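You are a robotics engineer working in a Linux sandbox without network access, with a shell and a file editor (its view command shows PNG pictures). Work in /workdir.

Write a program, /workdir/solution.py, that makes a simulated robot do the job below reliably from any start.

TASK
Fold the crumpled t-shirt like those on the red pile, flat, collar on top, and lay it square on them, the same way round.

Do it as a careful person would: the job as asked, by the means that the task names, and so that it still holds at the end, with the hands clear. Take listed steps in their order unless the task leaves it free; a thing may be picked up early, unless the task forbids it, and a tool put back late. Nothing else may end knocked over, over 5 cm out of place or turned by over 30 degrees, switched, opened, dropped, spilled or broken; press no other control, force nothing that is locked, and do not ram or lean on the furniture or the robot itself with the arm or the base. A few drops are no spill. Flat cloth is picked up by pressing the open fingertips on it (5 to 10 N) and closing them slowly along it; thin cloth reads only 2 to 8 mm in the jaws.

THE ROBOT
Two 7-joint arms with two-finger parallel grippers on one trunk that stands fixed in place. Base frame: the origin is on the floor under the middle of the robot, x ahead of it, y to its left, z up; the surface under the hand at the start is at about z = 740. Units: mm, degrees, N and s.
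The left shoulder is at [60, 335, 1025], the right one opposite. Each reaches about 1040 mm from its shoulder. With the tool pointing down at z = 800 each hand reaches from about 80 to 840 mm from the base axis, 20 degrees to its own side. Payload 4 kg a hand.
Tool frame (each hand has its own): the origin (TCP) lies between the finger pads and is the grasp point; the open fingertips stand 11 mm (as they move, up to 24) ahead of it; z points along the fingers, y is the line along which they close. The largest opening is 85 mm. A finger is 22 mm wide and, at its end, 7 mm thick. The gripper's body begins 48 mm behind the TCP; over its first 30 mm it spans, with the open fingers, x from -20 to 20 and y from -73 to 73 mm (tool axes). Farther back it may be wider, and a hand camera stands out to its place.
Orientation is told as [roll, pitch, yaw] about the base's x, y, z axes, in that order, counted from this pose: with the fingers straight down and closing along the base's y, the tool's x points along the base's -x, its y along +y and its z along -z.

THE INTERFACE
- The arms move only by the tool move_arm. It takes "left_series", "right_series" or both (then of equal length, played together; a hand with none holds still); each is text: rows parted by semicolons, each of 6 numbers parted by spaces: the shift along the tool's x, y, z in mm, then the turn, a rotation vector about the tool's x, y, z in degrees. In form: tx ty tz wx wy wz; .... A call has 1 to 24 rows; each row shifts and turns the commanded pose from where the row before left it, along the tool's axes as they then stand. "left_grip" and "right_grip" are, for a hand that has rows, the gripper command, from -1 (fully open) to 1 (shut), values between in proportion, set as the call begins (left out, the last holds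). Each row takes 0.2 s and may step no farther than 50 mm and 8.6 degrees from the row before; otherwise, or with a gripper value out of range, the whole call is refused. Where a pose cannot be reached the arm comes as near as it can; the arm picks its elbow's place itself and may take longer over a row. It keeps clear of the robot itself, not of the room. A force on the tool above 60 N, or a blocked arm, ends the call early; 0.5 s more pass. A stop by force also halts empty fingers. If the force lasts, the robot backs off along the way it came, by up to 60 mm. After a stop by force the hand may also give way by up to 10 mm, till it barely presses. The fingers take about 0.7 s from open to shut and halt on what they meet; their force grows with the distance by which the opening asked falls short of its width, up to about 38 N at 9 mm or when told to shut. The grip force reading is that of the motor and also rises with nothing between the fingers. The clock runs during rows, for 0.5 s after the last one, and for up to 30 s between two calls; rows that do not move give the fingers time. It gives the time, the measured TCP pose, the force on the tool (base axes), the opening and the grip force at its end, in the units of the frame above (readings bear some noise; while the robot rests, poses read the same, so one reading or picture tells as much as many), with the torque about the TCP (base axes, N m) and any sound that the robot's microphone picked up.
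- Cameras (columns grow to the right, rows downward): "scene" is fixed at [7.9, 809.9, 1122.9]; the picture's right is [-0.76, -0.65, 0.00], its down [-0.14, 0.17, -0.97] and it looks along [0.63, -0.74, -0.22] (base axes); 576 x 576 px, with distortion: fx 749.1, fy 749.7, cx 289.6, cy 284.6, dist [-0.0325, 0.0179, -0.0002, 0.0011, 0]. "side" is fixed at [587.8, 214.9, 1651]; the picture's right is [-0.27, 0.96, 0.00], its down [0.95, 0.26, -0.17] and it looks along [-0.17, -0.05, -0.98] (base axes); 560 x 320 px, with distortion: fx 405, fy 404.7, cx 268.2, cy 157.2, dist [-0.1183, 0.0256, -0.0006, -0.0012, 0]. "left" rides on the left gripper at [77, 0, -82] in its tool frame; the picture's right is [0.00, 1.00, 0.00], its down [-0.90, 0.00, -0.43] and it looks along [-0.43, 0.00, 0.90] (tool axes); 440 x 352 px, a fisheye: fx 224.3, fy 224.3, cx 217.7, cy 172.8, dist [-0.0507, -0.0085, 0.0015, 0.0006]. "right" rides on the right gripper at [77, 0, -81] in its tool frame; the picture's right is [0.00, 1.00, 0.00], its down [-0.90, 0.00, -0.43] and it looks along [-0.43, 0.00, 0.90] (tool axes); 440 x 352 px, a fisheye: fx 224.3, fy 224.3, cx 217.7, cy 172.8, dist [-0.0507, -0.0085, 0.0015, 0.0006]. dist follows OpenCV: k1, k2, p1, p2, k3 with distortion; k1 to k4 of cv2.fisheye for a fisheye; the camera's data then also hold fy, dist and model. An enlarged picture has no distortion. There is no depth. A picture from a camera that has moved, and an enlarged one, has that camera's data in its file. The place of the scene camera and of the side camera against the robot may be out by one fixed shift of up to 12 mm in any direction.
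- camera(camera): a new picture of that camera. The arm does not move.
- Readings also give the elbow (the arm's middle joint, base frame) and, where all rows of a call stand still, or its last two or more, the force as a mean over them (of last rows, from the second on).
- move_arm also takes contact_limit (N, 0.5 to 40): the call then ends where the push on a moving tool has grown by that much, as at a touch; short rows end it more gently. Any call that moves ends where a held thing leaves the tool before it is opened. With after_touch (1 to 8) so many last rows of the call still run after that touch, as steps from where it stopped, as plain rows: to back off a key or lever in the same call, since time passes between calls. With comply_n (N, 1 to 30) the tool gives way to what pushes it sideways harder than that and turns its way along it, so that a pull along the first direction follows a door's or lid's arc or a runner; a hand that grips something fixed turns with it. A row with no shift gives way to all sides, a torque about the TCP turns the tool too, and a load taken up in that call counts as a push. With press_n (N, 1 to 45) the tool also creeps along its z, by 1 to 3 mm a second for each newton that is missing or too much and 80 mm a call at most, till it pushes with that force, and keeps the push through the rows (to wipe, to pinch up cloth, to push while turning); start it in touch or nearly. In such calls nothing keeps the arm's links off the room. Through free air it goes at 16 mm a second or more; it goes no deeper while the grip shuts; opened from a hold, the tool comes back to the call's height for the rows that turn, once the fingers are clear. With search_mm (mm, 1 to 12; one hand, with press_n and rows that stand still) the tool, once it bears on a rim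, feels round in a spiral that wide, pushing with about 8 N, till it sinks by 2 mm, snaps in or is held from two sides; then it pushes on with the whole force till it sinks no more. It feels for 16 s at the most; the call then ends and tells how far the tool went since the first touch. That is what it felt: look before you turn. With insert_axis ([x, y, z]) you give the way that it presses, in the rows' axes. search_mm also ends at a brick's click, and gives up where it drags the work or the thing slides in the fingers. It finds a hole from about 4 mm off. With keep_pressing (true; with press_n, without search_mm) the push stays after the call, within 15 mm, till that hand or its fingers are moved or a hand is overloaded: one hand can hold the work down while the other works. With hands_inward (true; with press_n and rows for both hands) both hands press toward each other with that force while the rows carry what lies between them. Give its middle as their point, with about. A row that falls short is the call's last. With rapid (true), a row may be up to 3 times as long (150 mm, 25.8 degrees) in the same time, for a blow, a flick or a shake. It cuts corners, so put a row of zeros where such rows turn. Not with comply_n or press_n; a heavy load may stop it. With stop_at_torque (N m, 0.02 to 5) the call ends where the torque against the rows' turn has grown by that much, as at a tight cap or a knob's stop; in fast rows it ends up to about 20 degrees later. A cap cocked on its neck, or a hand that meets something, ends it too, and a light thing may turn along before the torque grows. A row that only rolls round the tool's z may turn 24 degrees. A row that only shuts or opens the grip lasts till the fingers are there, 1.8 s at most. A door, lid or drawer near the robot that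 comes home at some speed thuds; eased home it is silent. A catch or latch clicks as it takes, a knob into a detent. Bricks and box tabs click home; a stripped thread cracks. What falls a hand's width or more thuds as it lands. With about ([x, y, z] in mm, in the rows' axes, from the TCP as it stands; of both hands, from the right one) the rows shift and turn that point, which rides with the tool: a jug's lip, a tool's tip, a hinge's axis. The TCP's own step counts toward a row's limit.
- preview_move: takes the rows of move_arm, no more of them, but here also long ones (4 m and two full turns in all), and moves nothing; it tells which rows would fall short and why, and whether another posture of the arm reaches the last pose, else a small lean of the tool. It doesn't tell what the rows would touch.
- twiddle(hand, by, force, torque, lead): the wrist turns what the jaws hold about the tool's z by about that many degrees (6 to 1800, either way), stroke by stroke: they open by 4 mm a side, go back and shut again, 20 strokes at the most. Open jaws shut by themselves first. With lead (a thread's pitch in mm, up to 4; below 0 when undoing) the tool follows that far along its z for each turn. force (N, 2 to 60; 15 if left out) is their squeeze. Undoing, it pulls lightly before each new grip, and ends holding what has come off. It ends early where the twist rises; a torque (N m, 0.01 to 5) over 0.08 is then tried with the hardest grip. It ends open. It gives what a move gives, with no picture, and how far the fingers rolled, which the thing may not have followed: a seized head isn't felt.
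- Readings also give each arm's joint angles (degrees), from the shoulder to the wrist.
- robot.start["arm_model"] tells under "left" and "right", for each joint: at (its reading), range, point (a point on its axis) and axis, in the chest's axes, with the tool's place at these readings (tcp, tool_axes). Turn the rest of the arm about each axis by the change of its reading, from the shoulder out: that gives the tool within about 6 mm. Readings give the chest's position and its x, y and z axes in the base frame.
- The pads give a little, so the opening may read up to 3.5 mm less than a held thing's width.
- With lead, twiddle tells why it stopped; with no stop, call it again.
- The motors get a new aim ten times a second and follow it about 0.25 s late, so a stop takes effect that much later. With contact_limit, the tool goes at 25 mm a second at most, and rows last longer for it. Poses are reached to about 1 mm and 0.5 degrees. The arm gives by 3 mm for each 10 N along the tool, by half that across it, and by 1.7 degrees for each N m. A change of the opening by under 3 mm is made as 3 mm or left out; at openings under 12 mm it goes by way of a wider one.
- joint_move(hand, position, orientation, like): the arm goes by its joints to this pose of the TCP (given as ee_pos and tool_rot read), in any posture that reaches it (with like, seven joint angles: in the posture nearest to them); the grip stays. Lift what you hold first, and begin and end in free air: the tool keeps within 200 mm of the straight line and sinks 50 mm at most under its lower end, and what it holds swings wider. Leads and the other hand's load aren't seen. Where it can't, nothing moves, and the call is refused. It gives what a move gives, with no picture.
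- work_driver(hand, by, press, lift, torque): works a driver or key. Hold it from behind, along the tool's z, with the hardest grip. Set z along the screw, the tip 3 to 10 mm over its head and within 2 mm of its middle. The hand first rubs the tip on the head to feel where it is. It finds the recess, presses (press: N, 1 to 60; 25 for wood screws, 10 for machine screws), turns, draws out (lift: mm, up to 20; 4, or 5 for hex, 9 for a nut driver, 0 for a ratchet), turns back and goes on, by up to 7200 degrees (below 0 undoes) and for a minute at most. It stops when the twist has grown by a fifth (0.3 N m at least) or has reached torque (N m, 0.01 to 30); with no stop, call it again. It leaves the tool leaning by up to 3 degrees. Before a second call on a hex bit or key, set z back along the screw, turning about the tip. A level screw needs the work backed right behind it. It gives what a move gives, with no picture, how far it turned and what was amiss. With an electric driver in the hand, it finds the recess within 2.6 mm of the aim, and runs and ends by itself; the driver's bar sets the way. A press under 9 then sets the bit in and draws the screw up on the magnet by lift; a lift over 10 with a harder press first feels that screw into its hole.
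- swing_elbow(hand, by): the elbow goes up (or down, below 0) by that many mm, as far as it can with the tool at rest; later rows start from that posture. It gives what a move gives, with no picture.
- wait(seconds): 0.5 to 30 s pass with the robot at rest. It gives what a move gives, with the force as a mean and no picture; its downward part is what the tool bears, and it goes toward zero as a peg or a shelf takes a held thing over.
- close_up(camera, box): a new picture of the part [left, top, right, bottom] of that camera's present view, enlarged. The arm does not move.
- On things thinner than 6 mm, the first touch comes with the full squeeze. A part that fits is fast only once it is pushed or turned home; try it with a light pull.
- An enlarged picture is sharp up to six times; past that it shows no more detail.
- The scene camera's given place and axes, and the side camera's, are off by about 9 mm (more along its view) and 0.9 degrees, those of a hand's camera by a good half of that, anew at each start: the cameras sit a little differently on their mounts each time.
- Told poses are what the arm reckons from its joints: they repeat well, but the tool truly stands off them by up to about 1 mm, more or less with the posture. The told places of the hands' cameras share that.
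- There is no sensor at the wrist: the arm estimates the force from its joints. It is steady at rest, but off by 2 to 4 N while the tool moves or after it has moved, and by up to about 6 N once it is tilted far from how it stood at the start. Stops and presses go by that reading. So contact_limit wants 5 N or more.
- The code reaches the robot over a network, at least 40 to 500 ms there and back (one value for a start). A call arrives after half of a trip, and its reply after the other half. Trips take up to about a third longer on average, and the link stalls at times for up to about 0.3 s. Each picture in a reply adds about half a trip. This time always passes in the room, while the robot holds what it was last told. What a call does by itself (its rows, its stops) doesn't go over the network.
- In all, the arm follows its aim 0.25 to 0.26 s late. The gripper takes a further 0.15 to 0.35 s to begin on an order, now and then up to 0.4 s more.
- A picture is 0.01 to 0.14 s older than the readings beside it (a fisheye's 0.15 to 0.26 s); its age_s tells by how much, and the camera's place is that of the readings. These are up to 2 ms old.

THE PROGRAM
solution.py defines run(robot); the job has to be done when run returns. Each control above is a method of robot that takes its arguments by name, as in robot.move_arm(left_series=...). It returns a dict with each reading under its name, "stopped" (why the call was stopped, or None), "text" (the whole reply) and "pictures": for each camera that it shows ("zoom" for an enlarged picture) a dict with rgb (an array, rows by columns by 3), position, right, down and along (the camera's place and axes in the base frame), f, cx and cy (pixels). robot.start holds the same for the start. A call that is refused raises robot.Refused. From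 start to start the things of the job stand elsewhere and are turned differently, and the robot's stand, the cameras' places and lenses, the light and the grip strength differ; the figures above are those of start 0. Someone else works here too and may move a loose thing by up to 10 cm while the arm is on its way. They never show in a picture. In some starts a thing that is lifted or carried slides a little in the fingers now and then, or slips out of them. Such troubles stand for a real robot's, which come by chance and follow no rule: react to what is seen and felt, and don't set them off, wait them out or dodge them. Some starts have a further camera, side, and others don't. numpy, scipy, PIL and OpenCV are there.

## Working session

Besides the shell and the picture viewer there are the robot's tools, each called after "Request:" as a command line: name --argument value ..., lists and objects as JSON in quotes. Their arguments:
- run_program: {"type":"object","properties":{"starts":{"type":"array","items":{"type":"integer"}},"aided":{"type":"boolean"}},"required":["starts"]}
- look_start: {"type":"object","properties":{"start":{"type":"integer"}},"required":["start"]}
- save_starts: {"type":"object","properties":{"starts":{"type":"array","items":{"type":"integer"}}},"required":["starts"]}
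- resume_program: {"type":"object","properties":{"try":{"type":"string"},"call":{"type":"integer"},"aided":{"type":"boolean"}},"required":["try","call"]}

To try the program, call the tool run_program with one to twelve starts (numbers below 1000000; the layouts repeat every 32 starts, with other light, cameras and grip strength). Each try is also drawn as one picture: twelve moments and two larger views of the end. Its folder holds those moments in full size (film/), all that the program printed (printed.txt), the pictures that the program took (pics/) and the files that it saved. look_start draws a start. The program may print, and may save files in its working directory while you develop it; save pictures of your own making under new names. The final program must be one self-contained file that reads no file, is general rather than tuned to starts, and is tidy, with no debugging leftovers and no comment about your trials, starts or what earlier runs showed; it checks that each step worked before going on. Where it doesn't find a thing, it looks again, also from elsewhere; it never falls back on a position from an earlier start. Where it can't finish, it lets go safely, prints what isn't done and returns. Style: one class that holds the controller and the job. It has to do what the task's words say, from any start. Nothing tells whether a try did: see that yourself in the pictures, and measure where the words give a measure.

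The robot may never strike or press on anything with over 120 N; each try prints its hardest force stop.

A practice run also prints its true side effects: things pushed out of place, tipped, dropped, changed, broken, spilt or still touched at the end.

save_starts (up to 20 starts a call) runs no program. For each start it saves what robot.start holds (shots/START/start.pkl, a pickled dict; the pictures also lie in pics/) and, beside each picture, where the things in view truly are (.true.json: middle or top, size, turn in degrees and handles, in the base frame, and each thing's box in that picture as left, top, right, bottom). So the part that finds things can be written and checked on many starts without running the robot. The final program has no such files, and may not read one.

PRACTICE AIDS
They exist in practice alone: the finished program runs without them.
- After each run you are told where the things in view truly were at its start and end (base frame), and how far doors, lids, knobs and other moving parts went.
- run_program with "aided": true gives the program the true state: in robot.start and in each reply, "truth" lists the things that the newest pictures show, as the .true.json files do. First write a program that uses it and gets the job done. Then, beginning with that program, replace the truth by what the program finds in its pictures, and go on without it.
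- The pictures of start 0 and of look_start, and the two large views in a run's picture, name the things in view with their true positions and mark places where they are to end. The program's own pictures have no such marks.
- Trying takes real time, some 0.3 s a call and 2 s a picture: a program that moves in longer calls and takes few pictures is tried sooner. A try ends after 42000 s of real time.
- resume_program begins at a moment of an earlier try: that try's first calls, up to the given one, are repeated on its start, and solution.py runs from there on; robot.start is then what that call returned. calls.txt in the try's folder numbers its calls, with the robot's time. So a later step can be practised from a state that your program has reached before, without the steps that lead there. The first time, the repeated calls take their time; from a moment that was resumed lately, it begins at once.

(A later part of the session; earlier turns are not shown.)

```bash
cd /workdir && cat dev/src/b_see.py
```

```text
# The shirt, in a frame at its collar

HALF_OUTLINE = np.array([(0, 12), (25, 10), (51, 0), (75, 15), (130, 41), (185, 69), (243, 104),
                         (196, 180), (160, 178), (157, 435)], float)
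OUTLINE = mirrored(HALF_OUTLINE)
HALF_BODY, SHIRT_LENGTH = HALF_OUTLINE[-1]
SHOULDER_SEAM, SLEEVE_TIP, PRINT_MIDDLE = np.array([165.0, 59.0]), HALF_OUTLINE[6], np.array([0.0, 124.0])


def tucked(points, left, right):
    """Outline points as they lie once the sides beyond these two lines are folded away."""
    x = np.clip(points[:, 0], right, left)
    top = np.interp(np.abs(x), *HALF_OUTLINE[:7].T)
    return np.stack([x, np.maximum(points[:, 1], top)], -1)


def packet_outline(width, depth):
    """The outline of a folded shirt."""
    shoulder = (width / 2, np.interp(width / 2, *HALF_OUTLINE[:7].T))
    return mirrored([*HALF_OUTLINE[:4], shoulder, (width / 2, depth - 6), (width / 2 - 6, depth)])


# Pictures. Top views have GRID millimetres a pixel, x up and y to the left, from this corner.

GRID, CORNER, VIEW_SHAPE = 2.0, np.array([1100.0, 1100.0]), (500, 1050)


def to_table(cells):
    return CORNER - GRID * np.asarray(cells, float)


def to_cells(points):
    return (CORNER - np.asarray(points, float)) / GRID


VIEW_POINTS = to_table(np.moveaxis(np.indices(VIEW_SHAPE), 0, -1))


def project(picture, points):
    """Pixels of points in the base frame; those out of sight get negative ones."""
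    d = points - np.asarray(picture["position"])
    x, y, z = (d @ np.asarray(picture[axis]) for axis in ("right", "down", "along"))
    if picture.get("model") == "fisheye":
        radius = np.hypot(x, y) + 1e-9
        angle = np.arctan2(radius, z)
        scale = angle * np.polyval([*picture["dist"][::-1], 1], angle ** 2) / radius
        hidden = angle > 1.3
    else:
        scale, hidden = 1 / np.maximum(z, 1e-6), z <= 0
    pixels = np.stack([x * scale * picture["f"] + picture["cx"],
                       y * scale * picture.get("fy", picture["f"]) + picture["cy"]], -1)
    pixels[hidden] = -1e4
    return pixels


def top_view(picture, height):
    """The picture as it falls on a level plane; black where it shows nothing."""
    pixels = project(picture, np.dstack([VIEW_POINTS, np.full(VIEW_SHAPE, height)])).astype(np.float32)
    return cv2.remap(np.ascontiguousarray(picture["rgb"]), pixels[..., 0], pixels[..., 1], cv2.INTER_LINEAR)


def regions(mask, least):
    """The connected parts of a mask that cover so many square millimetres, the largest first."""
    labels, count = ndimage.label(mask)
    sizes = np.bincount(labels.ravel(), minlength=count + 1)[1:] * GRID ** 2
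    return [labels == k + 1 for k in np.argsort(-sizes) if sizes[k] >= least]


def area(mask):
    return mask.sum() * GRID ** 2


def middle(mask):
    return VIEW_POINTS[mask].mean(0)


def filled(polygon):
    mask = np.zeros(VIEW_SHAPE, np.uint8)
    cv2.fillPoly(mask, [np.round(to_cells(polygon)[:, ::-1] * 16).astype(np.int32)], 1, shift=4)
    return mask > 0


def grown(mask, by):
    return cv2.distanceTransform((~mask).astype(np.uint8), cv2.DIST_L2, 5) <= by / GRID


def contour(mask):
    """The outer edge of a mask's largest part, anticlockwise, in steps of 4 mm."""
    found = cv2.findContours(mask.astype(np.uint8), cv2.RETR_EXTERNAL, cv2.CHAIN_APPROX_NONE)[0]
    points = to_table(max(found, key=cv2.contourArea)[:, 0, ::-1])
    points = ndimage.gaussian_filter1d(points, 1, axis=0, mode="wrap")
    return resample(points if cv2.contourArea(points.astype(np.float32), True) > 0 else points[::-1], 4)


def edge_distance(mask):
    """A function that gives the distance of table points from the mask's edge, negative inside."""
    inside = mask.astype(np.uint8)
    field = cv2.distanceTransform(1 - inside, cv2.DIST_L2, 5) - cv2.distanceTransform(inside, cv2.DIST_L2, 5)
    field = GRID * (field - np.sign(field) / 2)
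    return lambda points: ndimage.map_coordinates(field, np.moveaxis(to_cells(points), -1, 0), order=1, mode="nearest")


def red_mask(image):
    r, g, b = np.moveaxis(cv2.GaussianBlur(image.astype(np.float32), (0, 0), 0.8), -1, 0)
    return (r > 1.55 * g + 5) & (r > 1.4 * b + 5)


def cloth_and_print(view):
    """Where a top view shows cloth, and where the white print on it."""
    red = red_mask(view)
    holes = ndimage.binary_fill_holes(red) & ~red
    for gap in regions(holes, 5000):
        holes &= ~gap
    bright = view[..., 1] > (1.7 * np.median(view[..., 1][red]) if red.any() else 0)
    return red | holes, holes & bright


def find_edge(views, inside, axis, sign, span):
    """The coordinate at which the table ends, going from a point on it along one base axis.

    span is the range of the other coordinate over which the edge is looked for.
    """
    first, last = np.sort((CORNER[1 - axis] - np.array(span)) / GRID).astype(int)
    steps = []
    for view in views:
        shade = np.log(cv2.GaussianBlur(view.astype(np.float32), (0, 0), 1.5) + 8)
        step = np.abs(np.roll(shade, 4, axis) - np.roll(shade, -4, axis)).max(-1)
        steps.append(np.where(grown(red_mask(view), 40) | grown(view.max(-1) == 0, 16), 0, step))
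    profile = np.percentile(np.moveaxis(np.max(steps, 0), axis, 0)[:, max(first, 0):last], 30, axis=1)
    cells = np.arange(int(to_cells(inside)[axis]), 4 if sign > 0 else len(profile) - 5, -sign)
    found = np.flatnonzero(profile[cells] > 0.06)
    cells = cells[found[0]:found[0] + 9] if len(found) else cells[-1:]
    return CORNER[axis] - GRID * cells[profile[cells].argmax()]


def mount_errors(sightings):
    """How each hand's camera truly sits, from views of one point.

    A sighting is a hand, its tool's axes, its camera's told place and a point on the line of
    sight. Returns a shift and a turn for each hand, the point, and the largest misfit.
    """
    spread = np.array([3, 3, 3, 0.3, 0.3, 0.3])

    def misfit(p):
        errors = []
        for hand, axes, position, seen in sightings:
            mount = p[3:].reshape(2, 6)[HANDS.index(hand)] * spread
            ray = Rotation.from_rotvec(axes @ mount[3:], degrees=True).apply(seen - position)
            errors += list(np.cross(p[:3] - position - axes @ mount[:3], ray / length(ray)))
        return np.r_[errors, p[3:]]

    fit = optimize.least_squares(misfit, np.r_[sightings[0][3], np.zeros(12)])
    return dict(zip(HANDS, fit.x[3:].reshape(2, 6) * spread)), fit.x[:3], np.abs(fit.fun[:-12]).max()


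def robust_fit(misfit, start):
    """Fits a frame and further lengths, heeding outliers less and less."""
    for scale in (12, 3):
        start = optimize.least_squares(misfit, start, loss="cauchy", f_scale=scale,
                                       x_scale=[1, 1, 0.3] + [1] * (len(start) - 3)).x
    return start


def fit_packet(mask, centre, headings):
    """Frame, width and depth of the folded shirt round that place, and the fit's mean error."""
    distance, size = edge_distance(mask), np.array([180.0, 220.0])
    points = resample(packet_outline(*size), 6)

    def misfit(p):
        return np.r_[distance(place(p[:3], points * p[3:] / size)), 0.3 * (p[3:] - size)]

    fits = [robust_fit(misfit, np.r_[centre + size[1] / 2 * unit(a), a, size]) for a in headings]
    return min(((p[:3], p[3:], np.minimum(np.abs(misfit(p)), 8).mean()) for p in fits), key=lambda fit: fit[2])


def find_pile(view, near=None):
    """The best fit of a folded shirt round any print in the view (or near a place), or None."""
    cloth, white = cloth_and_print(view)
    prints = [middle(part & white) for part in regions(grown(white, 12), 3000)]
    fits = [fit_packet(cloth, centre, range(0, 360, 45)) for centre in prints
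            if near is None or length(centre - near) < 170]
    return min((fit for fit in fits if fit[2] < 4), key=lambda fit: fit[2], default=None)


def fit_outline(mask, frame, lines, visible):
    """Fits the shirt's outline to the mask; lines holds the fold line of each tucked side.

    Returns the frame, the lines, and the errors along the visible part of the body.
    """
    distance, points = edge_distance(mask), resample(OUTLINE, 8)

    def outline(p):
        limit = {1: 999, -1: 999, **dict(zip(lines, p[3:]))}
        return tucked(points, limit[1], -limit[-1])

    def misfit(p):
        return distance(place(p[:3], outline(p))) * weight

    p = np.r_[frame, list(lines.values())]
    weight = visible(place(p[:3], outline(p))) * np.where(np.abs(outline(p)[:, 0]) > HALF_BODY + 8, 0.4, 1)
    p = robust_fit(misfit, p)
    return p[:3], dict(zip(lines, p[3:])), np.abs(misfit(p))[weight == 1]


def corners(edge):
    """The indices of a contour's outward corners, and by how many degrees it turns at each point."""
    turn = wrap(heading(np.roll(edge, -9, 0) - edge) - heading(edge - np.roll(edge, 9, 0)))
    return np.flatnonzero((turn > 45) & (turn == ndimage.maximum_filter1d(turn, 15, mode="wrap"))), turn


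def find_hem(mask):
    """The hem's corners, the shirt's left one first, if it lies stretched out; else None."""
    edge, distance = contour(mask), edge_distance(mask)
    best, found = 1.0, None
    for i, j in itertools.permutations(corners(edge)[0], 2):
        width, up = length(edge[j] - edge[i]), heading(edge[j] - edge[i]) + 90
        if 250 < width < 340 and (j - i) % len(edge) * 4 < 1.25 * width:
            bow = distance(np.linspace(edge[i], edge[j], 24)[2:-2])
            sides = [edge[(i - 32) % len(edge)] - edge[(i - 8) % len(edge)],
                     edge[(j + 32) % len(edge)] - edge[(j + 8) % len(edge)]]
            slant = np.abs(wrap(heading(np.array(sides)) - up)).max()
            score = max(bow.max() / 18, -bow.min() / 22, slant / 22, abs(width - 2 * HALF_BODY) / 64)
            if score < best:
                best, found = score, edge[[i, j]]
    return found


def find_pinch(mask, tip, yaw=None):
    """For each hand, place and yaw of the pinch nearest to a tip that has both fingertips on the cloth.

    A given yaw is preferred as long as the arm can follow it.
    """
    offsets = np.stack(np.meshgrid(*[np.arange(-90, 91, 3)] * 2, (yaw or 0) + np.arange(0, 180, 15)), -1).reshape(-1, 3)
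    frames = offsets + np.r_[tip, 0]
    fingers = place(frames[:, None], mirrored([(19, -8), (19, 8)]))
    cost = length(offsets[:, :2]) + 2 * np.maximum(edge_distance(mask)(fingers) + 4, 0).sum(-1)
    if yaw is not None:
        cost += 14 * np.abs(unit(frames[:, 2] - yaw)[:, 1])
    places = np.c_[frames[:, :2], np.zeros(len(frames))]
    return {hand: frames[(cost + np.minimum(3 * effort({hand: places}, {hand: frames[:, 2]}), 35)).argmin()]
            for hand in HANDS}
```

```bash
cd /workdir && cat dev/src/c_ctl.py
```

```text
class Trouble(Exception):
    """A step didn't go as planned."""


class OutOfReach(Trouble):
    """The arms can't follow a plan."""


class OutOfTries(Exception):
    """The shirt has been handled so often that going on is of no use."""


class ShirtFolder:
    """The controller of both arms, and the job."""

    def __init__(self, robot):
        self.robot = robot
        self.state = dict(robot.start)
        self.mounts = {hand: np.zeros(6) for hand in HANDS}
        self.edges = np.array([[150.0, -350.0], [950.0, 450.0]])
        self.pile, self.pile_size, self.pile_top = None, None, TABLE + 36
        self.shirt_place, self.held, self.pinches = None, None, 0
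        self.last_lay, self.shunned = np.zeros(3), []
        self.random = np.random.default_rng(0)

    # The room

    @property
    def pile_middle(self):
        return place(self.pile, (0, self.pile_size[1] / 2))

    def pile_distance(self, points):
        """The distance of places on the table from the pile, negative on it."""
        half, depth = self.pile_size[0] / 2 + 8, self.pile_size[1] + 8
        return box_distance(within(self.pile, points), np.array([-half, -8]), np.array([half, depth]))

    def table_margin(self, points):
        return -box_distance(points, *self.edges)

    def clearance(self, points):
        """The distance of points from the table, the pile and what may stand round the table."""
        x, y, z = np.moveaxis(points, -1, 0)
        (_, right), (far, left) = self.edges
        free = np.minimum.reduce([z - TABLE, far - x, left + 220 - y, y - right + 220])
        if self.pile is None:
            return free
        return np.minimum(free, np.hypot(np.maximum(self.pile_distance(points[..., :2]), 0),
                                         np.maximum(z - self.pile_top - 6, 0)))

    # Moving the arms

    def call(self, control, **arguments):
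        try:
            reply = getattr(self.robot, control)(**arguments)
        except self.robot.Refused as refusal:
            raise Trouble(f"{control} was refused: {refusal}") from None
        self.state.update(reply)
        return reply

    def axes(self, hand):
        return Rotation.from_euler("xyz", self.state[hand + "_tool_rot"], degrees=True).as_matrix() * [-1, 1, -1]

    def pose(self, hand):
        axes = self.axes(hand)
        yaw, roll, pitch = Rotation.from_matrix(axes * [1, -1, -1]).as_euler("ZXY", degrees=True)
        return np.r_[self.state[hand + "_ee_pos"] + tip_offset(axes), yaw, -pitch, roll]

    def holds(self, hand):
        return 0.7 < self.state[hand + "_width"] < 18

    def rows_for(self, tracks, step, turn):
        """The poses, row by row, that take the hands along their tracks together."""
        stops = {}
        for hand, track in tracks.items():
            stops[hand] = np.vstack([self.pose(hand), track])
            out = heading(stops[hand][:, :2] - SHOULDER[hand][:2])
            stops[hand][:, 3] = out + wrap(stops[hand][:, 3] - out)
        stops = np.stack(list(stops.values()), 1)
        rows = []
        for a, b in zip(stops, stops[1:]):
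            for count in itertools.count(1):
                poses = np.linspace(a, b, count + 1)
                tcp, axes = tool_frame(poses)
                cosine = ((axes[1:] * axes[:-1]).sum((-1, -2)) - 1) / 2
                if length(np.diff(tcp, axis=0)).max() <= step and cosine.min() >= np.cos(np.radians(turn)):
                    break
            rows += list(poses[1:])
        return dict(zip(tracks, np.swapaxes(rows, 0, 1)))

    def series(self, rows):
        """These poses as the steps that move_arm takes."""
        arguments = {}
        for hand, poses in rows.items():
            tcp, axes = tool_frame(np.vstack([self.pose(hand), poses]))
            back = np.swapaxes(axes[:-1], 1, 2)
            shifts = (back @ np.diff(tcp, axis=0)[..., None])[..., 0]
            turns = Rotation.from_matrix(back @ axes[1:]).as_rotvec(degrees=True)
            arguments[hand + "_series"] = ";".join(" ".join(f"{v:.3f}" for v in row) for row in np.hstack([shifts, turns]))
        return arguments

    def rehearse(self, tracks):
        """Makes sure that the arms, as they stand, can follow these tracks."""
        for step in (150, 250, 500):
            rows = self.rows_for(tracks, step, step / 6)
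            if len(next(iter(rows.values()))) <= 24:
                break
        if "fall short" in self.call("preview_move", **self.series(rows))["text"]:
            raise OutOfReach("the arms would fall short")

    def move(self, tracks, step=45, opening=None, rest=0, **options):
        """Takes the hands through their poses. Returns whether a touch (contact_limit) ended it."""
        if step > 50:
            options["rapid"] = True
        if opening is not None:
            options.update({hand + "_grip": 1 - 2 * opening / 85 for hand in tracks})
        while True:
            rows = self.rows_for(tracks, step, 22 if step > 50 else 7.5)
            rows = {hand: np.vstack([poses] + [poses[-1:]] * rest) for hand, poses in rows.items()}
            part = {hand: poses[:24] for hand, poses in rows.items()}
            stopped = self.call("move_arm", **self.series(part), **options)["stopped"]
            if stopped and "contact_limit" in options and "as was asked" in stopped:
                return True
            if stopped:
                raise Trouble(f"the arm {stopped}")
            for hand, poses in part.items():
                if length(self.pose(hand)[:3] - poses[-1, :3]) > 16:
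                    raise OutOfReach(f"the {hand} hand fell short")
            tracks, rest = {hand: poses[24:] for hand, poses in rows.items()}, 0
            if not len(next(iter(tracks.values()))):
                return False

    def grip(self, hands, opening):
        self.call("move_arm", **{hand + "_series": "0 0 0 0 0 0" for hand in hands},
                  **{hand + "_grip": 1 - 2 * opening / 85 for hand in hands})

    def parked(self, hand):
        y = np.clip(SIDE[hand] * 620, self.edges[0, 1] - 80, self.edges[1, 1] + 80)
        return np.array([430, y, TABLE + 280, SIDE[hand] * 30, 0, 0], float)

    def eased(self, tracks, give):
        """Tracks turned as far as reach and clearance demand, their cost and the strain left.

        A hand without a track is taken to be parked.
        """
        count = len(next(iter(tracks.values())))
        wanted = {hand: np.array(tracks.get(hand, [self.parked(hand)] * count), float) for hand in HANDS}
        gives = {hand: np.broadcast_to(give, (count, 3)) * float(hand in tracks) for hand in HANDS}
        poses, cost, left = ease(wanted, gives, self.clearance)
        return {hand: poses[hand] for hand in tracks}, cost, left

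    def best_plan(self, tracks, give):
        """Like eased, with each hand's camera on the side that suits the arms best."""
        plans = [(None, np.inf, np.inf)]
        for flips in itertools.product((False, True), repeat=len(tracks)):
            wanted = {hand: turned_round(track) if flip else np.array(track, float)
                      for (hand, track), flip in zip(tracks.items(), flips)}
            twist = [np.abs(wrap(w[:, 3] - heading(w[:, :2] - SHOULDER[hand][:2]))).max()
                     for hand, w in wanted.items()]
            if max(twist) < 170:
                poses, cost, left = self.eased(wanted, give)
                plans.append((poses, cost + sum(twist) / 200, left))
        return min(plans, key=lambda plan: plan[1])

    def shared_plan(self, tracks, give):
        """The best plan for two tracks, whichever hand takes which, and the strain left in it."""
        plan, _, left = min((self.best_plan(dict(zip(order, tracks)), give) for order in (HANDS, HANDS[::-1])),
                            key=lambda plan: plan[1])
        return plan, left

    def travel(self, goals, **options):
        """A quick move through free air; a hand without a goal is parked."""
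        goals = {hand: goals.get(hand, self.parked(hand)) for hand in HANDS}
        tracks = self.rows_for({hand: [pose] for hand, pose in goals.items()}, 250, 50)
        count = len(tracks["left"])
        tracks = self.eased(tracks, np.full((count, 3), 25.0))[0]
        self.move(tracks, step=135, **options)

    def bearing(self, hand, pose):
        return heading(pose[:2] - SHOULDER[hand][:2])

    def wound_up(self, hand):
        """Whether an arm's first joint has turned far away from its hand, and so toward its stop."""
        return abs(self.state[hand + "_joint angles"][0] + SIDE[hand] * self.bearing(hand, self.pose(hand))) > 70

    def unwind(self, hand, pose):
        """Takes an arm to a pose by its joints, into the posture with the elbow up."""
        tcp, axes = tool_frame(pose)
        turn = Rotation.from_matrix(axes * [-1, 1, -1]).as_euler("xyz", degrees=True)
        out = self.bearing(hand, pose)
        self.call("joint_move", hand=hand, position=tcp.tolist(), orientation=turn.tolist(),
                  like=[float(-SIDE[hand] * out), 10, 0, 80, 0, 80, float(SIDE[hand] * wrap(out - pose[3]))])

    def rise(self, hands):
        """Lifts those of these hands that are low."""
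        for hand in hands:
            if self.pose(hand)[2] < TABLE + 120:
                with suppress(Trouble):
                    self.move({hand: [np.r_[self.pose(hand)[:2], TABLE + 150, self.pose(hand)[3:]]]})

    def park(self):
        """Takes both hands aside, with the arms in their plain posture."""
        try:
            self.travel({})
        except OutOfReach:
            self.rise(HANDS)
        for hand in HANDS:
            if self.wound_up(hand) or length(self.pose(hand)[:3] - self.parked(hand)[:3]) > 40:
                self.unwind(hand, self.parked(hand))

    # Handling cloth. A plan holds each hand's poses: over the pinch, at the pinch, those that
    # carry the cloth, and one that leads away after it is let go.

    def touch_down(self, poses):
        """Lowers the hands to their poses, each of them stopping early where it meets something."""
        if self.move({hand: [pose] for hand, pose in poses.items()}, step=10, contact_limit=13):
            for hand, pose in poses.items():
                if len(poses) > 1 and self.state[hand + "_ft_force"][2] < 8:
                    self.touch_down({hand: pose})

    def pinch(self, plan, opening):
        """Presses the open fingertips on the cloth and closes them; once more, deeper, on a miss."""
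        self.pinches += 1
        if self.pinches > MOST_PINCHES:
            raise OutOfTries("the shirt couldn't be folded")
        self.park()
        self.travel({hand: poses[0] for hand, poses in plan.items()}, opening=opening)
        self.rehearse({hand: poses[1:-1] for hand, poses in plan.items()})
        empty = list(plan)
        for deeper, rise in ((0, -36), (1.5, 20)):
            self.move({hand: [np.r_[plan[hand][1, :2], self.pose(hand)[2] + rise, plan[hand][1, 3:]]] for hand in empty},
                      opening=opening)
            self.touch_down({hand: plan[hand][1] - [0, 0, deeper, 0, 0, 0] for hand in empty})
            self.grip(empty, 0)
            empty = [hand for hand in plan if not self.holds(hand)]
            if not empty:
                return
        self.grip(plan, opening)
        raise Trouble("a pinch missed the cloth")

    def lay_down(self, tracks, step, release):
        """Follows the tracks, gently to their last pose but one, lets go there and leaves by the last."""
        self.move({hand: poses[:-2] for hand, poses in tracks.items()}, step=step)
        self.move({hand: poses[-2:-1] for hand, poses in tracks.items()}, contact_limit=15)
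        self.grip(tracks, release)
        try:
            self.move({hand: poses[-1:] for hand, poses in tracks.items()})
        except OutOfReach:
            self.rise(tracks)

    # Looking

    def picture(self, hand, box=None):
        """A picture from a hand's camera, or a part of it enlarged, with the camera's true place."""
        if box is None:
            picture = dict(self.call("camera", camera=hand)["pictures"][hand])
        else:
            picture = dict(self.call("close_up", camera=hand, box=box)["pictures"]["zoom"])
        axes, mount = self.axes(hand), self.mounts[hand]
        picture["position"] = picture["position"] + axes @ mount[:3]
        for axis in ("right", "down", "along"):
            picture[axis] = Rotation.from_rotvec(axes @ mount[3:], degrees=True).apply(picture[axis])
        return picture

    def look(self, centre, half, hand=None, turn=0):
        """Holds a hand over a place; returns its camera's whole picture and that place enlarged."""
        hand = hand or ("left" if centre[1] > 0 else "right")
        out = self.bearing(hand, centre)
        back = max(45, length(centre - SHOULDER[hand][:2]) - 580)
        lean = np.degrees(np.arctan2(back - 45, 520)) * unit(turn)
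        pose = np.r_[centre - back * unit(out), TABLE + 440, out + turn, 18 + lean[0], -lean[1]]
        try:
            self.travel({hand: pose}, opening=85, rest=2)
        except OutOfReach:
            self.park()
            self.travel({hand: pose}, opening=85, rest=2)
        whole = self.picture(hand)
        rim = project(whole, np.c_[centre + half * unit(np.arange(0, 360, 30)), np.full(12, TABLE)])
        size = whole["rgb"].shape[1::-1]
        box = np.r_[np.clip(rim.min(0), 0, size), np.clip(rim.max(0), 0, size)]
        return whole, self.picture(hand, [int(v) for v in box])

    def survey(self):
        """Finds the pile, the table's edges and, roughly, the shirt."""
        for hand in HANDS:
            self.unwind(hand, np.array([400, SIDE[hand] * 280, TABLE + 450, 0, 28, 0], float))
        self.call("wait", seconds=0.5)
        pictures = {hand: self.picture(hand) for hand in HANDS}
        elsewhere = (self.look(np.array([550.0, y]), 300)[0] for y in (-250, 250, 1, 550))
        for group in itertools.chain([pictures.values()], ([picture] for picture in elsewhere)):
            fits = [fit for fit in (find_pile(top_view(picture, self.pile_top)) for picture in group) if fit]
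            if fits:
                break
        else:
            raise Trouble("the pile wasn't found")
        self.pile, self.pile_size, _ = min(fits, key=lambda fit: fit[2])
        views, centre = {hand: top_view(picture, TABLE) for hand, picture in pictures.items()}, self.pile_middle
        ends = [find_edge([views[hand]], centre, 1, SIDE[hand], centre[0] + [-80, 250]) for hand in HANDS[::-1]]
        self.edges = np.c_[[find_edge(views.values(), centre, 0, sign, ends) for sign in (-1, 1)], ends]
        self.calibrate()
        self.shirt_place = self.shirt_hint(pictures.values())

    def calibrate(self):
        """Finds how the hands' cameras sit, and the pile's height, from views of its print."""
        for _ in range(3):
            self.measure_pile()
            near_pile = self.pile_distance(VIEW_POINTS) < 0
            sightings = []
            for hand, turn in itertools.product(HANDS, (-70, 0, 70)):
                picture = self.look(self.pile_middle, 170, hand, turn)[1]
                white = cloth_and_print(top_view(picture, self.pile_top))[1] & near_pile
                if area(white) > 500:
                    sightings.append((hand, self.axes(hand), picture["position"], np.r_[middle(white), self.pile_top]))
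            if len(sightings) > 4:
                mounts, point, misfit = mount_errors(sightings)
                if misfit < 2.5:
                    self.mounts, self.pile_top = mounts, point[2]
                    break
        self.pile_size = self.measure_pile()

    def measure_pile(self):
        """Brings the pile's frame up to date from straight above; returns its size."""
        for hand, half in ((None, 190), (None, 300), ("left", 300), ("right", 300)):
            fit = find_pile(top_view(self.look(self.pile_middle, half, hand)[1], self.pile_top), self.pile_middle)
            if fit:
                before, self.pile = self.pile_middle, fit[0]
                if length(self.pile_middle - before) < 40:
                    break
        if not fit:
            raise Trouble("the pile isn't to be seen")
        return fit[1]

    def pile_shadow(self, picture):
        """What the pile covers in a picture's top view of the table."""
        foot = place(self.pile, packet_outline(*self.pile_size))
        eye = picture["position"]
        top = eye[:2] + (foot - eye[:2]) * (eye[2] - TABLE) / (eye[2] - self.pile_top)
        return grown(filled(cv2.convexHull(np.vstack([foot, top]).astype(np.float32))[:, 0]), 14)

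    def loose_cloth(self, picture):
        """The largest piece of cloth beside the pile in a picture (or None), and the print in it."""
        cloth, white = cloth_and_print(top_view(picture, TABLE + 3))
        cloth &= ~self.pile_shadow(picture) & (self.table_margin(VIEW_POINTS) > -100)
        parts = regions(ndimage.binary_opening(cloth, iterations=2), 6000)
        if not parts:
            return None, white
        shirt = regions(cloth & grown(parts[0], 10), 0)[0]
        return shirt, white & shirt

    def shirt_hint(self, pictures):
        """About where these pictures show the shirt, or None."""
        found = [mask for mask in (self.loose_cloth(picture)[0] for picture in pictures) if mask is not None]
        return middle(max(found, key=area)) if found else None

    def see_shirt(self):
        """The shirt's mask and its print in a top view, seen from straight above; empty if it isn't on the table."""
        elsewhere = [np.array([self.edges[0, 0] + 330, y]) for y in np.linspace(*self.edges[:, 1], 6)[1:-1]]
        pile_checked = False
        for _ in range(10):
            if self.shirt_place is None and not elsewhere:
                break
            centre = elsewhere.pop(0) if self.shirt_place is None else self.shirt_place
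            whole, enlarged = self.look(centre, 320)
            fit = find_pile(top_view(whole, self.pile_top), self.pile_middle)
            if not pile_checked and fit and length(place(fit[0], (0, fit[1][1] / 2)) - self.pile_middle) > 30:
                pile_checked = True
                with suppress(Trouble):
                    self.measure_pile()
            self.shirt_place = self.shirt_hint([whole])
            if self.shirt_place is not None and length(self.shirt_place - centre) < 110:
                shirt, white = self.loose_cloth(enlarged)
                if shirt is None or (grown(shirt, 5) & (top_view(enlarged, TABLE + 3).max(-1) == 0)).any():
                    return self.loose_cloth(whole)
                return shirt, white
        return np.zeros((2,) + VIEW_SHAPE, bool)
```

```bash
cd /workdir && cat dev/src/d_job.py
```

```text
    # Laying the shirt out. A lay ends with the hands at a frame's origin, moving along its
    # heading, with the cloth behind them.

    def crowding(self, frames, body, fringe):
        """How badly cloth lies in each frame: its body and its fringe, over an edge or by the pile."""
        total = 0
        for points, margin, scale in ((body, 22, 9), (fringe, 8, 35)):
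            points = place(frames[:, None], points)
            for free in (self.table_margin(points), self.pile_distance(points) - 25):
                total = total + (np.maximum(margin - free, 0).max(-1) / scale) ** 2
        return total

    def frames_for(self, body, fringe, then):
        """The frames that have room for the cloth, and what each costs, the next steps included."""
        (near, right), (_, left) = self.edges
        frames = np.stack(np.meshgrid(np.arange(near + 24, 900, 20), np.arange(max(right, -700), min(left, 700), 15),
                                      np.arange(-180, 180, 10)), -1).reshape(-1, 3)
        frames = frames[self.table_margin(place(frames[:, None], body[::3])).min(-1) > -10]
        cost = self.crowding(frames, np.vstack([body, (body[::2] + body.mean(0)) / 2, body.mean(0)]), fringe)
        frames, cost = frames[cost < cost.min() + 40], cost[cost < cost.min() + 40]
        return frames, cost + then(frames)

    def plan_lay(self, pinches, span, hang, room, give, flips=(False,), check=lambda frame: 0):
        """Chooses where to lay the cloth, and with which hands; returns the frame and the plan.

        pinches holds one pinch or two, the latter with the cloth on the left of the line from
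        the second to the first. room holds the frames that come into question and their costs;
        check gives a closer estimate of the strain in the next steps.
        """
        frames, cost = room
        stations = np.array([(0, hang + 55, hang + 28), (0, 62, 52), (0, 12, 5), (0, 0, 70)], float)
        landing = place(frames[:, None], list(itertools.product(np.linspace(-span / 2, span / 2, 7), (0, 35, 70))))
        cost = cost + 1000 * (self.pile_distance(landing).min(-1) < 32)
        cost = cost + sum(40 * alike(frames, frame) for frame in self.shunned)
        options = []
        for order, flip in itertools.product(itertools.permutations(HANDS, len(pinches)), flips):
            across = np.array([1, -1]) * (-span if flip else span) / 2
            grasp = {hand: pinch[hand] for hand, pinch in zip(order, pinches) if hand in pinch}
            tips = {hand: raised(frames, stations + [x, 0, 0]) for hand, x in zip(order, across)}
            if not grasp:
                continue
            turn = np.zeros(len(frames))
            if len(order) == 2:
                turn = (wrap(heading(tips["left"][:, 0] - tips["right"][:, 0]) - 90)
                        - wrap(heading(grasp["left"] - grasp["right"]) - 90))
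            start = effort({hand: np.array([[*grasp[hand][:2], 0]]) for hand in order},
                           {hand: grasp[hand][2] for hand in order})
            total = cost + effort(tips)[:, :3].sum(-1) + 2 * start + (turn / 60) ** 2 + flip
            for _ in range(6):
                k = total.argmin()
                options.append((total[k], cost[k], frames[k], (grasp, {hand: tips[hand][k] for hand in order}, turn[k])))
                total = np.where(alike(frames, frames[k]), np.inf, total)
        plans = []
        for _, own, frame, way in sorted(options, key=lambda option: option[0])[:8]:
            plan, total, left = self.best_plan(self.lay_tracks(*way), give)
            later = check(frame) if left <= MOST_STRAIN else 0
            plans.append((left > MOST_STRAIN or own > 1000, own + total / 2 + 4 * left ** 2 + 4 * later ** 2, frame, plan))
            if max(left, later) < 1.6:
                break
        impossible, _, frame, plan = min(plans, key=lambda entry: entry[:2])
        self.last_lay = frame
        if impossible:
            raise OutOfReach("the arms can't lay the shirt out")
        return frame, plan

    def lay_tracks(self, grasp, tips, turn):
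        """The hands' poses from these pinches through these places, turning by so many degrees."""
        start, (*goal, high) = np.mean(list(grasp.values()), 0)[:2], np.mean(list(tips.values()), 0)[0]
        inward = self.shirt_place - start
        inward *= min(1, 55 / max(length(inward), 1))
        centre, high = 0.6 * (start + inward) + 0.4 * np.array(goal), high - 10
        if self.pile_distance(np.linspace(start + inward, goal, 12)).min() < 70:
            centre, high = start + inward, high + 60
        floor = self.pile_top - TABLE if self.pile_distance(start) < 0 and len(grasp) == 1 else 0
        tracks = {}
        for hand, stations in tips.items():
            spot, yaw = grasp[hand][:2], grasp[hand][2]
            midway = centre + length(spot - start) * unit(heading(spot - start) + 0.6 * turn)
            track = [(*spot, floor + 90, yaw), (*spot, floor - 0.5, yaw), (*(spot + inward - 0.04 * (spot - start)), floor + 110, yaw),
                     (*midway, high, yaw + 0.6 * turn), *[(*s, yaw + turn) for s in stations]]
            tracks[hand] = np.c_[track, np.zeros((len(track), 2))] + [0, 0, TABLE, 0, 0, 0]
        return tracks

    def spanned(self, plan, span, part):
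        """A part of a plan with the hands no farther apart than this."""
        tracks = {hand: poses[part].copy() for hand, poses in plan.items()}
        apart = tracks["left"][:, :2] - tracks["right"][:, :2]
        for hand, poses in tracks.items():
            poses[:, :2] -= SIDE[hand] * apart / 2 * np.maximum(1 - span / length(apart), 0)[:, None]
        return self.eased(tracks, LOOSE_GIVE[part])[0]

    def hang_and_lay(self, frame, plan):
        """Lifts the cloth with both hands, pulls it just taut between them and lays it out."""
        apart = length(plan["left"][:, :2] - plan["right"][:, :2])
        span = min(0.95 * apart[1], apart[4])
        self.pinch(plan, 32)
        self.move(self.spanned(plan, span, slice(2, 5)), step=49)
        self.move({hand: poses[4:5] for hand, poses in plan.items()}, contact_limit=6)
        span = max(span, length(self.pose("left")[:2] - self.pose("right")[:2]) - 18)
        self.lay_down(self.spanned(plan, span, slice(4, None)), 49, 32)
        self.held, self.shirt_place = place(frame, mirrored([(span / 2, 12)])), place(frame, (0, 170))

    def pinchable(self, shirt):
        """The part of the shirt's mask where fingers have the table under them and room."""
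        return shirt & (self.table_margin(VIEW_POINTS) > 8) & (self.pile_distance(VIEW_POINTS) > 22)

    def draw_out(self, pinch, in_hand=False):
        """Hangs the shirt from one pinch and lays it as a strip, whose far end is one of its corners."""
        def then(frames):
            return 2 * shared_effort(frames, [(0, 20, 150), (0, 420, 150)]).min(0)

        body = resample(mirrored([(20, -10), (70, 200), (70, 440)]), 70)
        room = self.frames_for(body, mirrored([(110, 330), (60, 520)]), then)
        frame, plan = self.plan_lay([pinch], 0, 475, room, LOOSE_GIVE)
        if not in_hand:
            self.pinch(plan, 32)
        self.lay_down({hand: poses[4 if in_hand else 2:] for hand, poses in plan.items()}, 49, 32)
        self.held, self.shirt_place = place(frame, [(1, 0), (-1, 0)]), place(frame, (0, 230))

    def take_back(self):
        """Draws the shirt off the pile."""
        self.shirt_place = place(self.pile, (0, 80))
        self.draw_out({hand: np.r_[self.shirt_place, self.bearing(hand, self.shirt_place)] for hand in HANDS})

    def spread(self, shirt, tips):
        """Hangs the shirt from two tips and lays it out."""
        def then(frames):
            return 2 * shared_effort(frames, mirrored([(130, 310, 0)]), 0).min(0) + (frames[:, 2] / 45) ** 2

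        pinches = [find_pinch(self.pinchable(shirt), tip) for tip in tips]
        if within(np.r_[tips[0], heading(tips[0] - tips[1]) - 90], self.shirt_place)[1] < 0:
            pinches.reverse()
        body = resample(mirrored([(235, -5), (160, 60), (150, 345)]), 70)
        room = self.frames_for(body, mirrored([(255, 0), (200, 150), (150, 400)]), then)
        self.hang_and_lay(*self.plan_lay(pinches, 460, 335, room, LOOSE_GIVE, flips=(False, True)))

    def fold_effort(self, frames):
        """How hard a shirt that lies flat in each of these frames is to fold and put on the pile."""
        total = shared_effort(frames, mirrored([(60, 225, 0)]), 90).min(0)
        for side in (1, -1):
            total += (shared_effort(frames, [(side * 100, down, 0) for down in (44, 410)], 0)
                      + shared_effort(frames, [(-side * 70, down, 180) for down in (44, 410)]) / 2).min(0)
        return total + (wrap(frames[:, 2] - self.pile[2]) / 40) ** 2

    def fold_strain(self, frame):
        """By how far the arms would be past their limits in folding a shirt that lies flat in this frame."""
        plans = [self.plan_tuck(frame, side, 84, 175) for side in (1, -1)] + [self.plan_half(frame)]
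        return max(left for _, left in plans)

    def lay_flat(self, shirt, tips, by_hem):
        """Hangs the shirt from its hem or its shoulders and lays it, the same side up, where it can be folded.

        tips holds the shirt's left corner and its right one. Returns the frame meant for the shirt.
        """
        sign, held, span, hang = (-1, SHIRT_LENGTH - 7, 310, 415) if by_hem else (1, 70, 350, 350)

        def collar(frames):
            return np.append(place(frames, (0, -sign * held)), frames[..., 2:] + 180 * by_hem, -1)

        pinches = [find_pinch(self.pinchable(shirt), tip, heading(tips[0] - tips[1])) for tip in tips[::sign]]
        body, sleeves = resample(tucked(OUTLINE, 160, -160), 60), mirrored(HALF_OUTLINE[5:8])
        room = self.frames_for(sign * (body - [0, held]), sign * (sleeves - [0, held]),
                               lambda frames: self.fold_effort(collar(frames)))
        frame, plan = self.plan_lay(pinches, span, hang, room, NEAT_GIVE, check=lambda frame: self.fold_strain(collar(frame)))
        self.hang_and_lay(frame, plan)
        return collar(frame)

    def nearest_tips(self, shirt, points):
        edge = contour(self.pinchable(shirt))
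        return edge[length(edge[:, None] - points).argmin(0)]

    def turn_over(self, shirt, frame):
        """Hangs the flat shirt from one side and lays it with its other face up; returns the frame meant for it."""
        choices = []
        for side in (1, -1):
            ends = (np.array([SLEEVE_TIP, HALF_OUTLINE[-1]]) * [side, 1])[::-side]
            tips = self.nearest_tips(shirt, place(frame, ends))
            cost = shared_effort(frame[None], np.c_[ends, [100, 100]]).min() + length(tips - place(frame, ends)).sum() / 40
            choices.append((cost, tips))
        pinches = [find_pinch(self.pinchable(shirt), tip) for tip in min(choices, key=lambda choice: choice[0])[1]]
        first, second = (pinch["left"][:2] for pinch in pinches)
        held = np.r_[(first + second) / 2, heading(first - second) - 90]

        def laid(points):
            return within(held, place(frame, points)) * [-1, 1] + [0, 12]

        def then(frames):
            left, right = np.swapaxes(raised(frames, np.c_[laid([(-130, 415), (130, 415)]), [0, 0]]), 0, 1)
            up = heading(left - right) - 90
            return 2 * effort({"left": left, "right": right}, dict.fromkeys(HANDS, up)) + (wrap(up) / 50) ** 2

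        room = self.frames_for(laid(resample(tucked(OUTLINE, 150, -150), 60)), laid(mirrored(HALF_OUTLINE[6:8])), then)
        goal, plan = self.plan_lay(pinches, length(first - second) + 10, 405, room, LOOSE_GIVE, flips=(True,))
        self.hang_and_lay(goal, plan)
        collar, hem = place(goal, laid([(0, 0), (0, SHIRT_LENGTH)]))
        return np.r_[collar, heading(collar - hem)]
```

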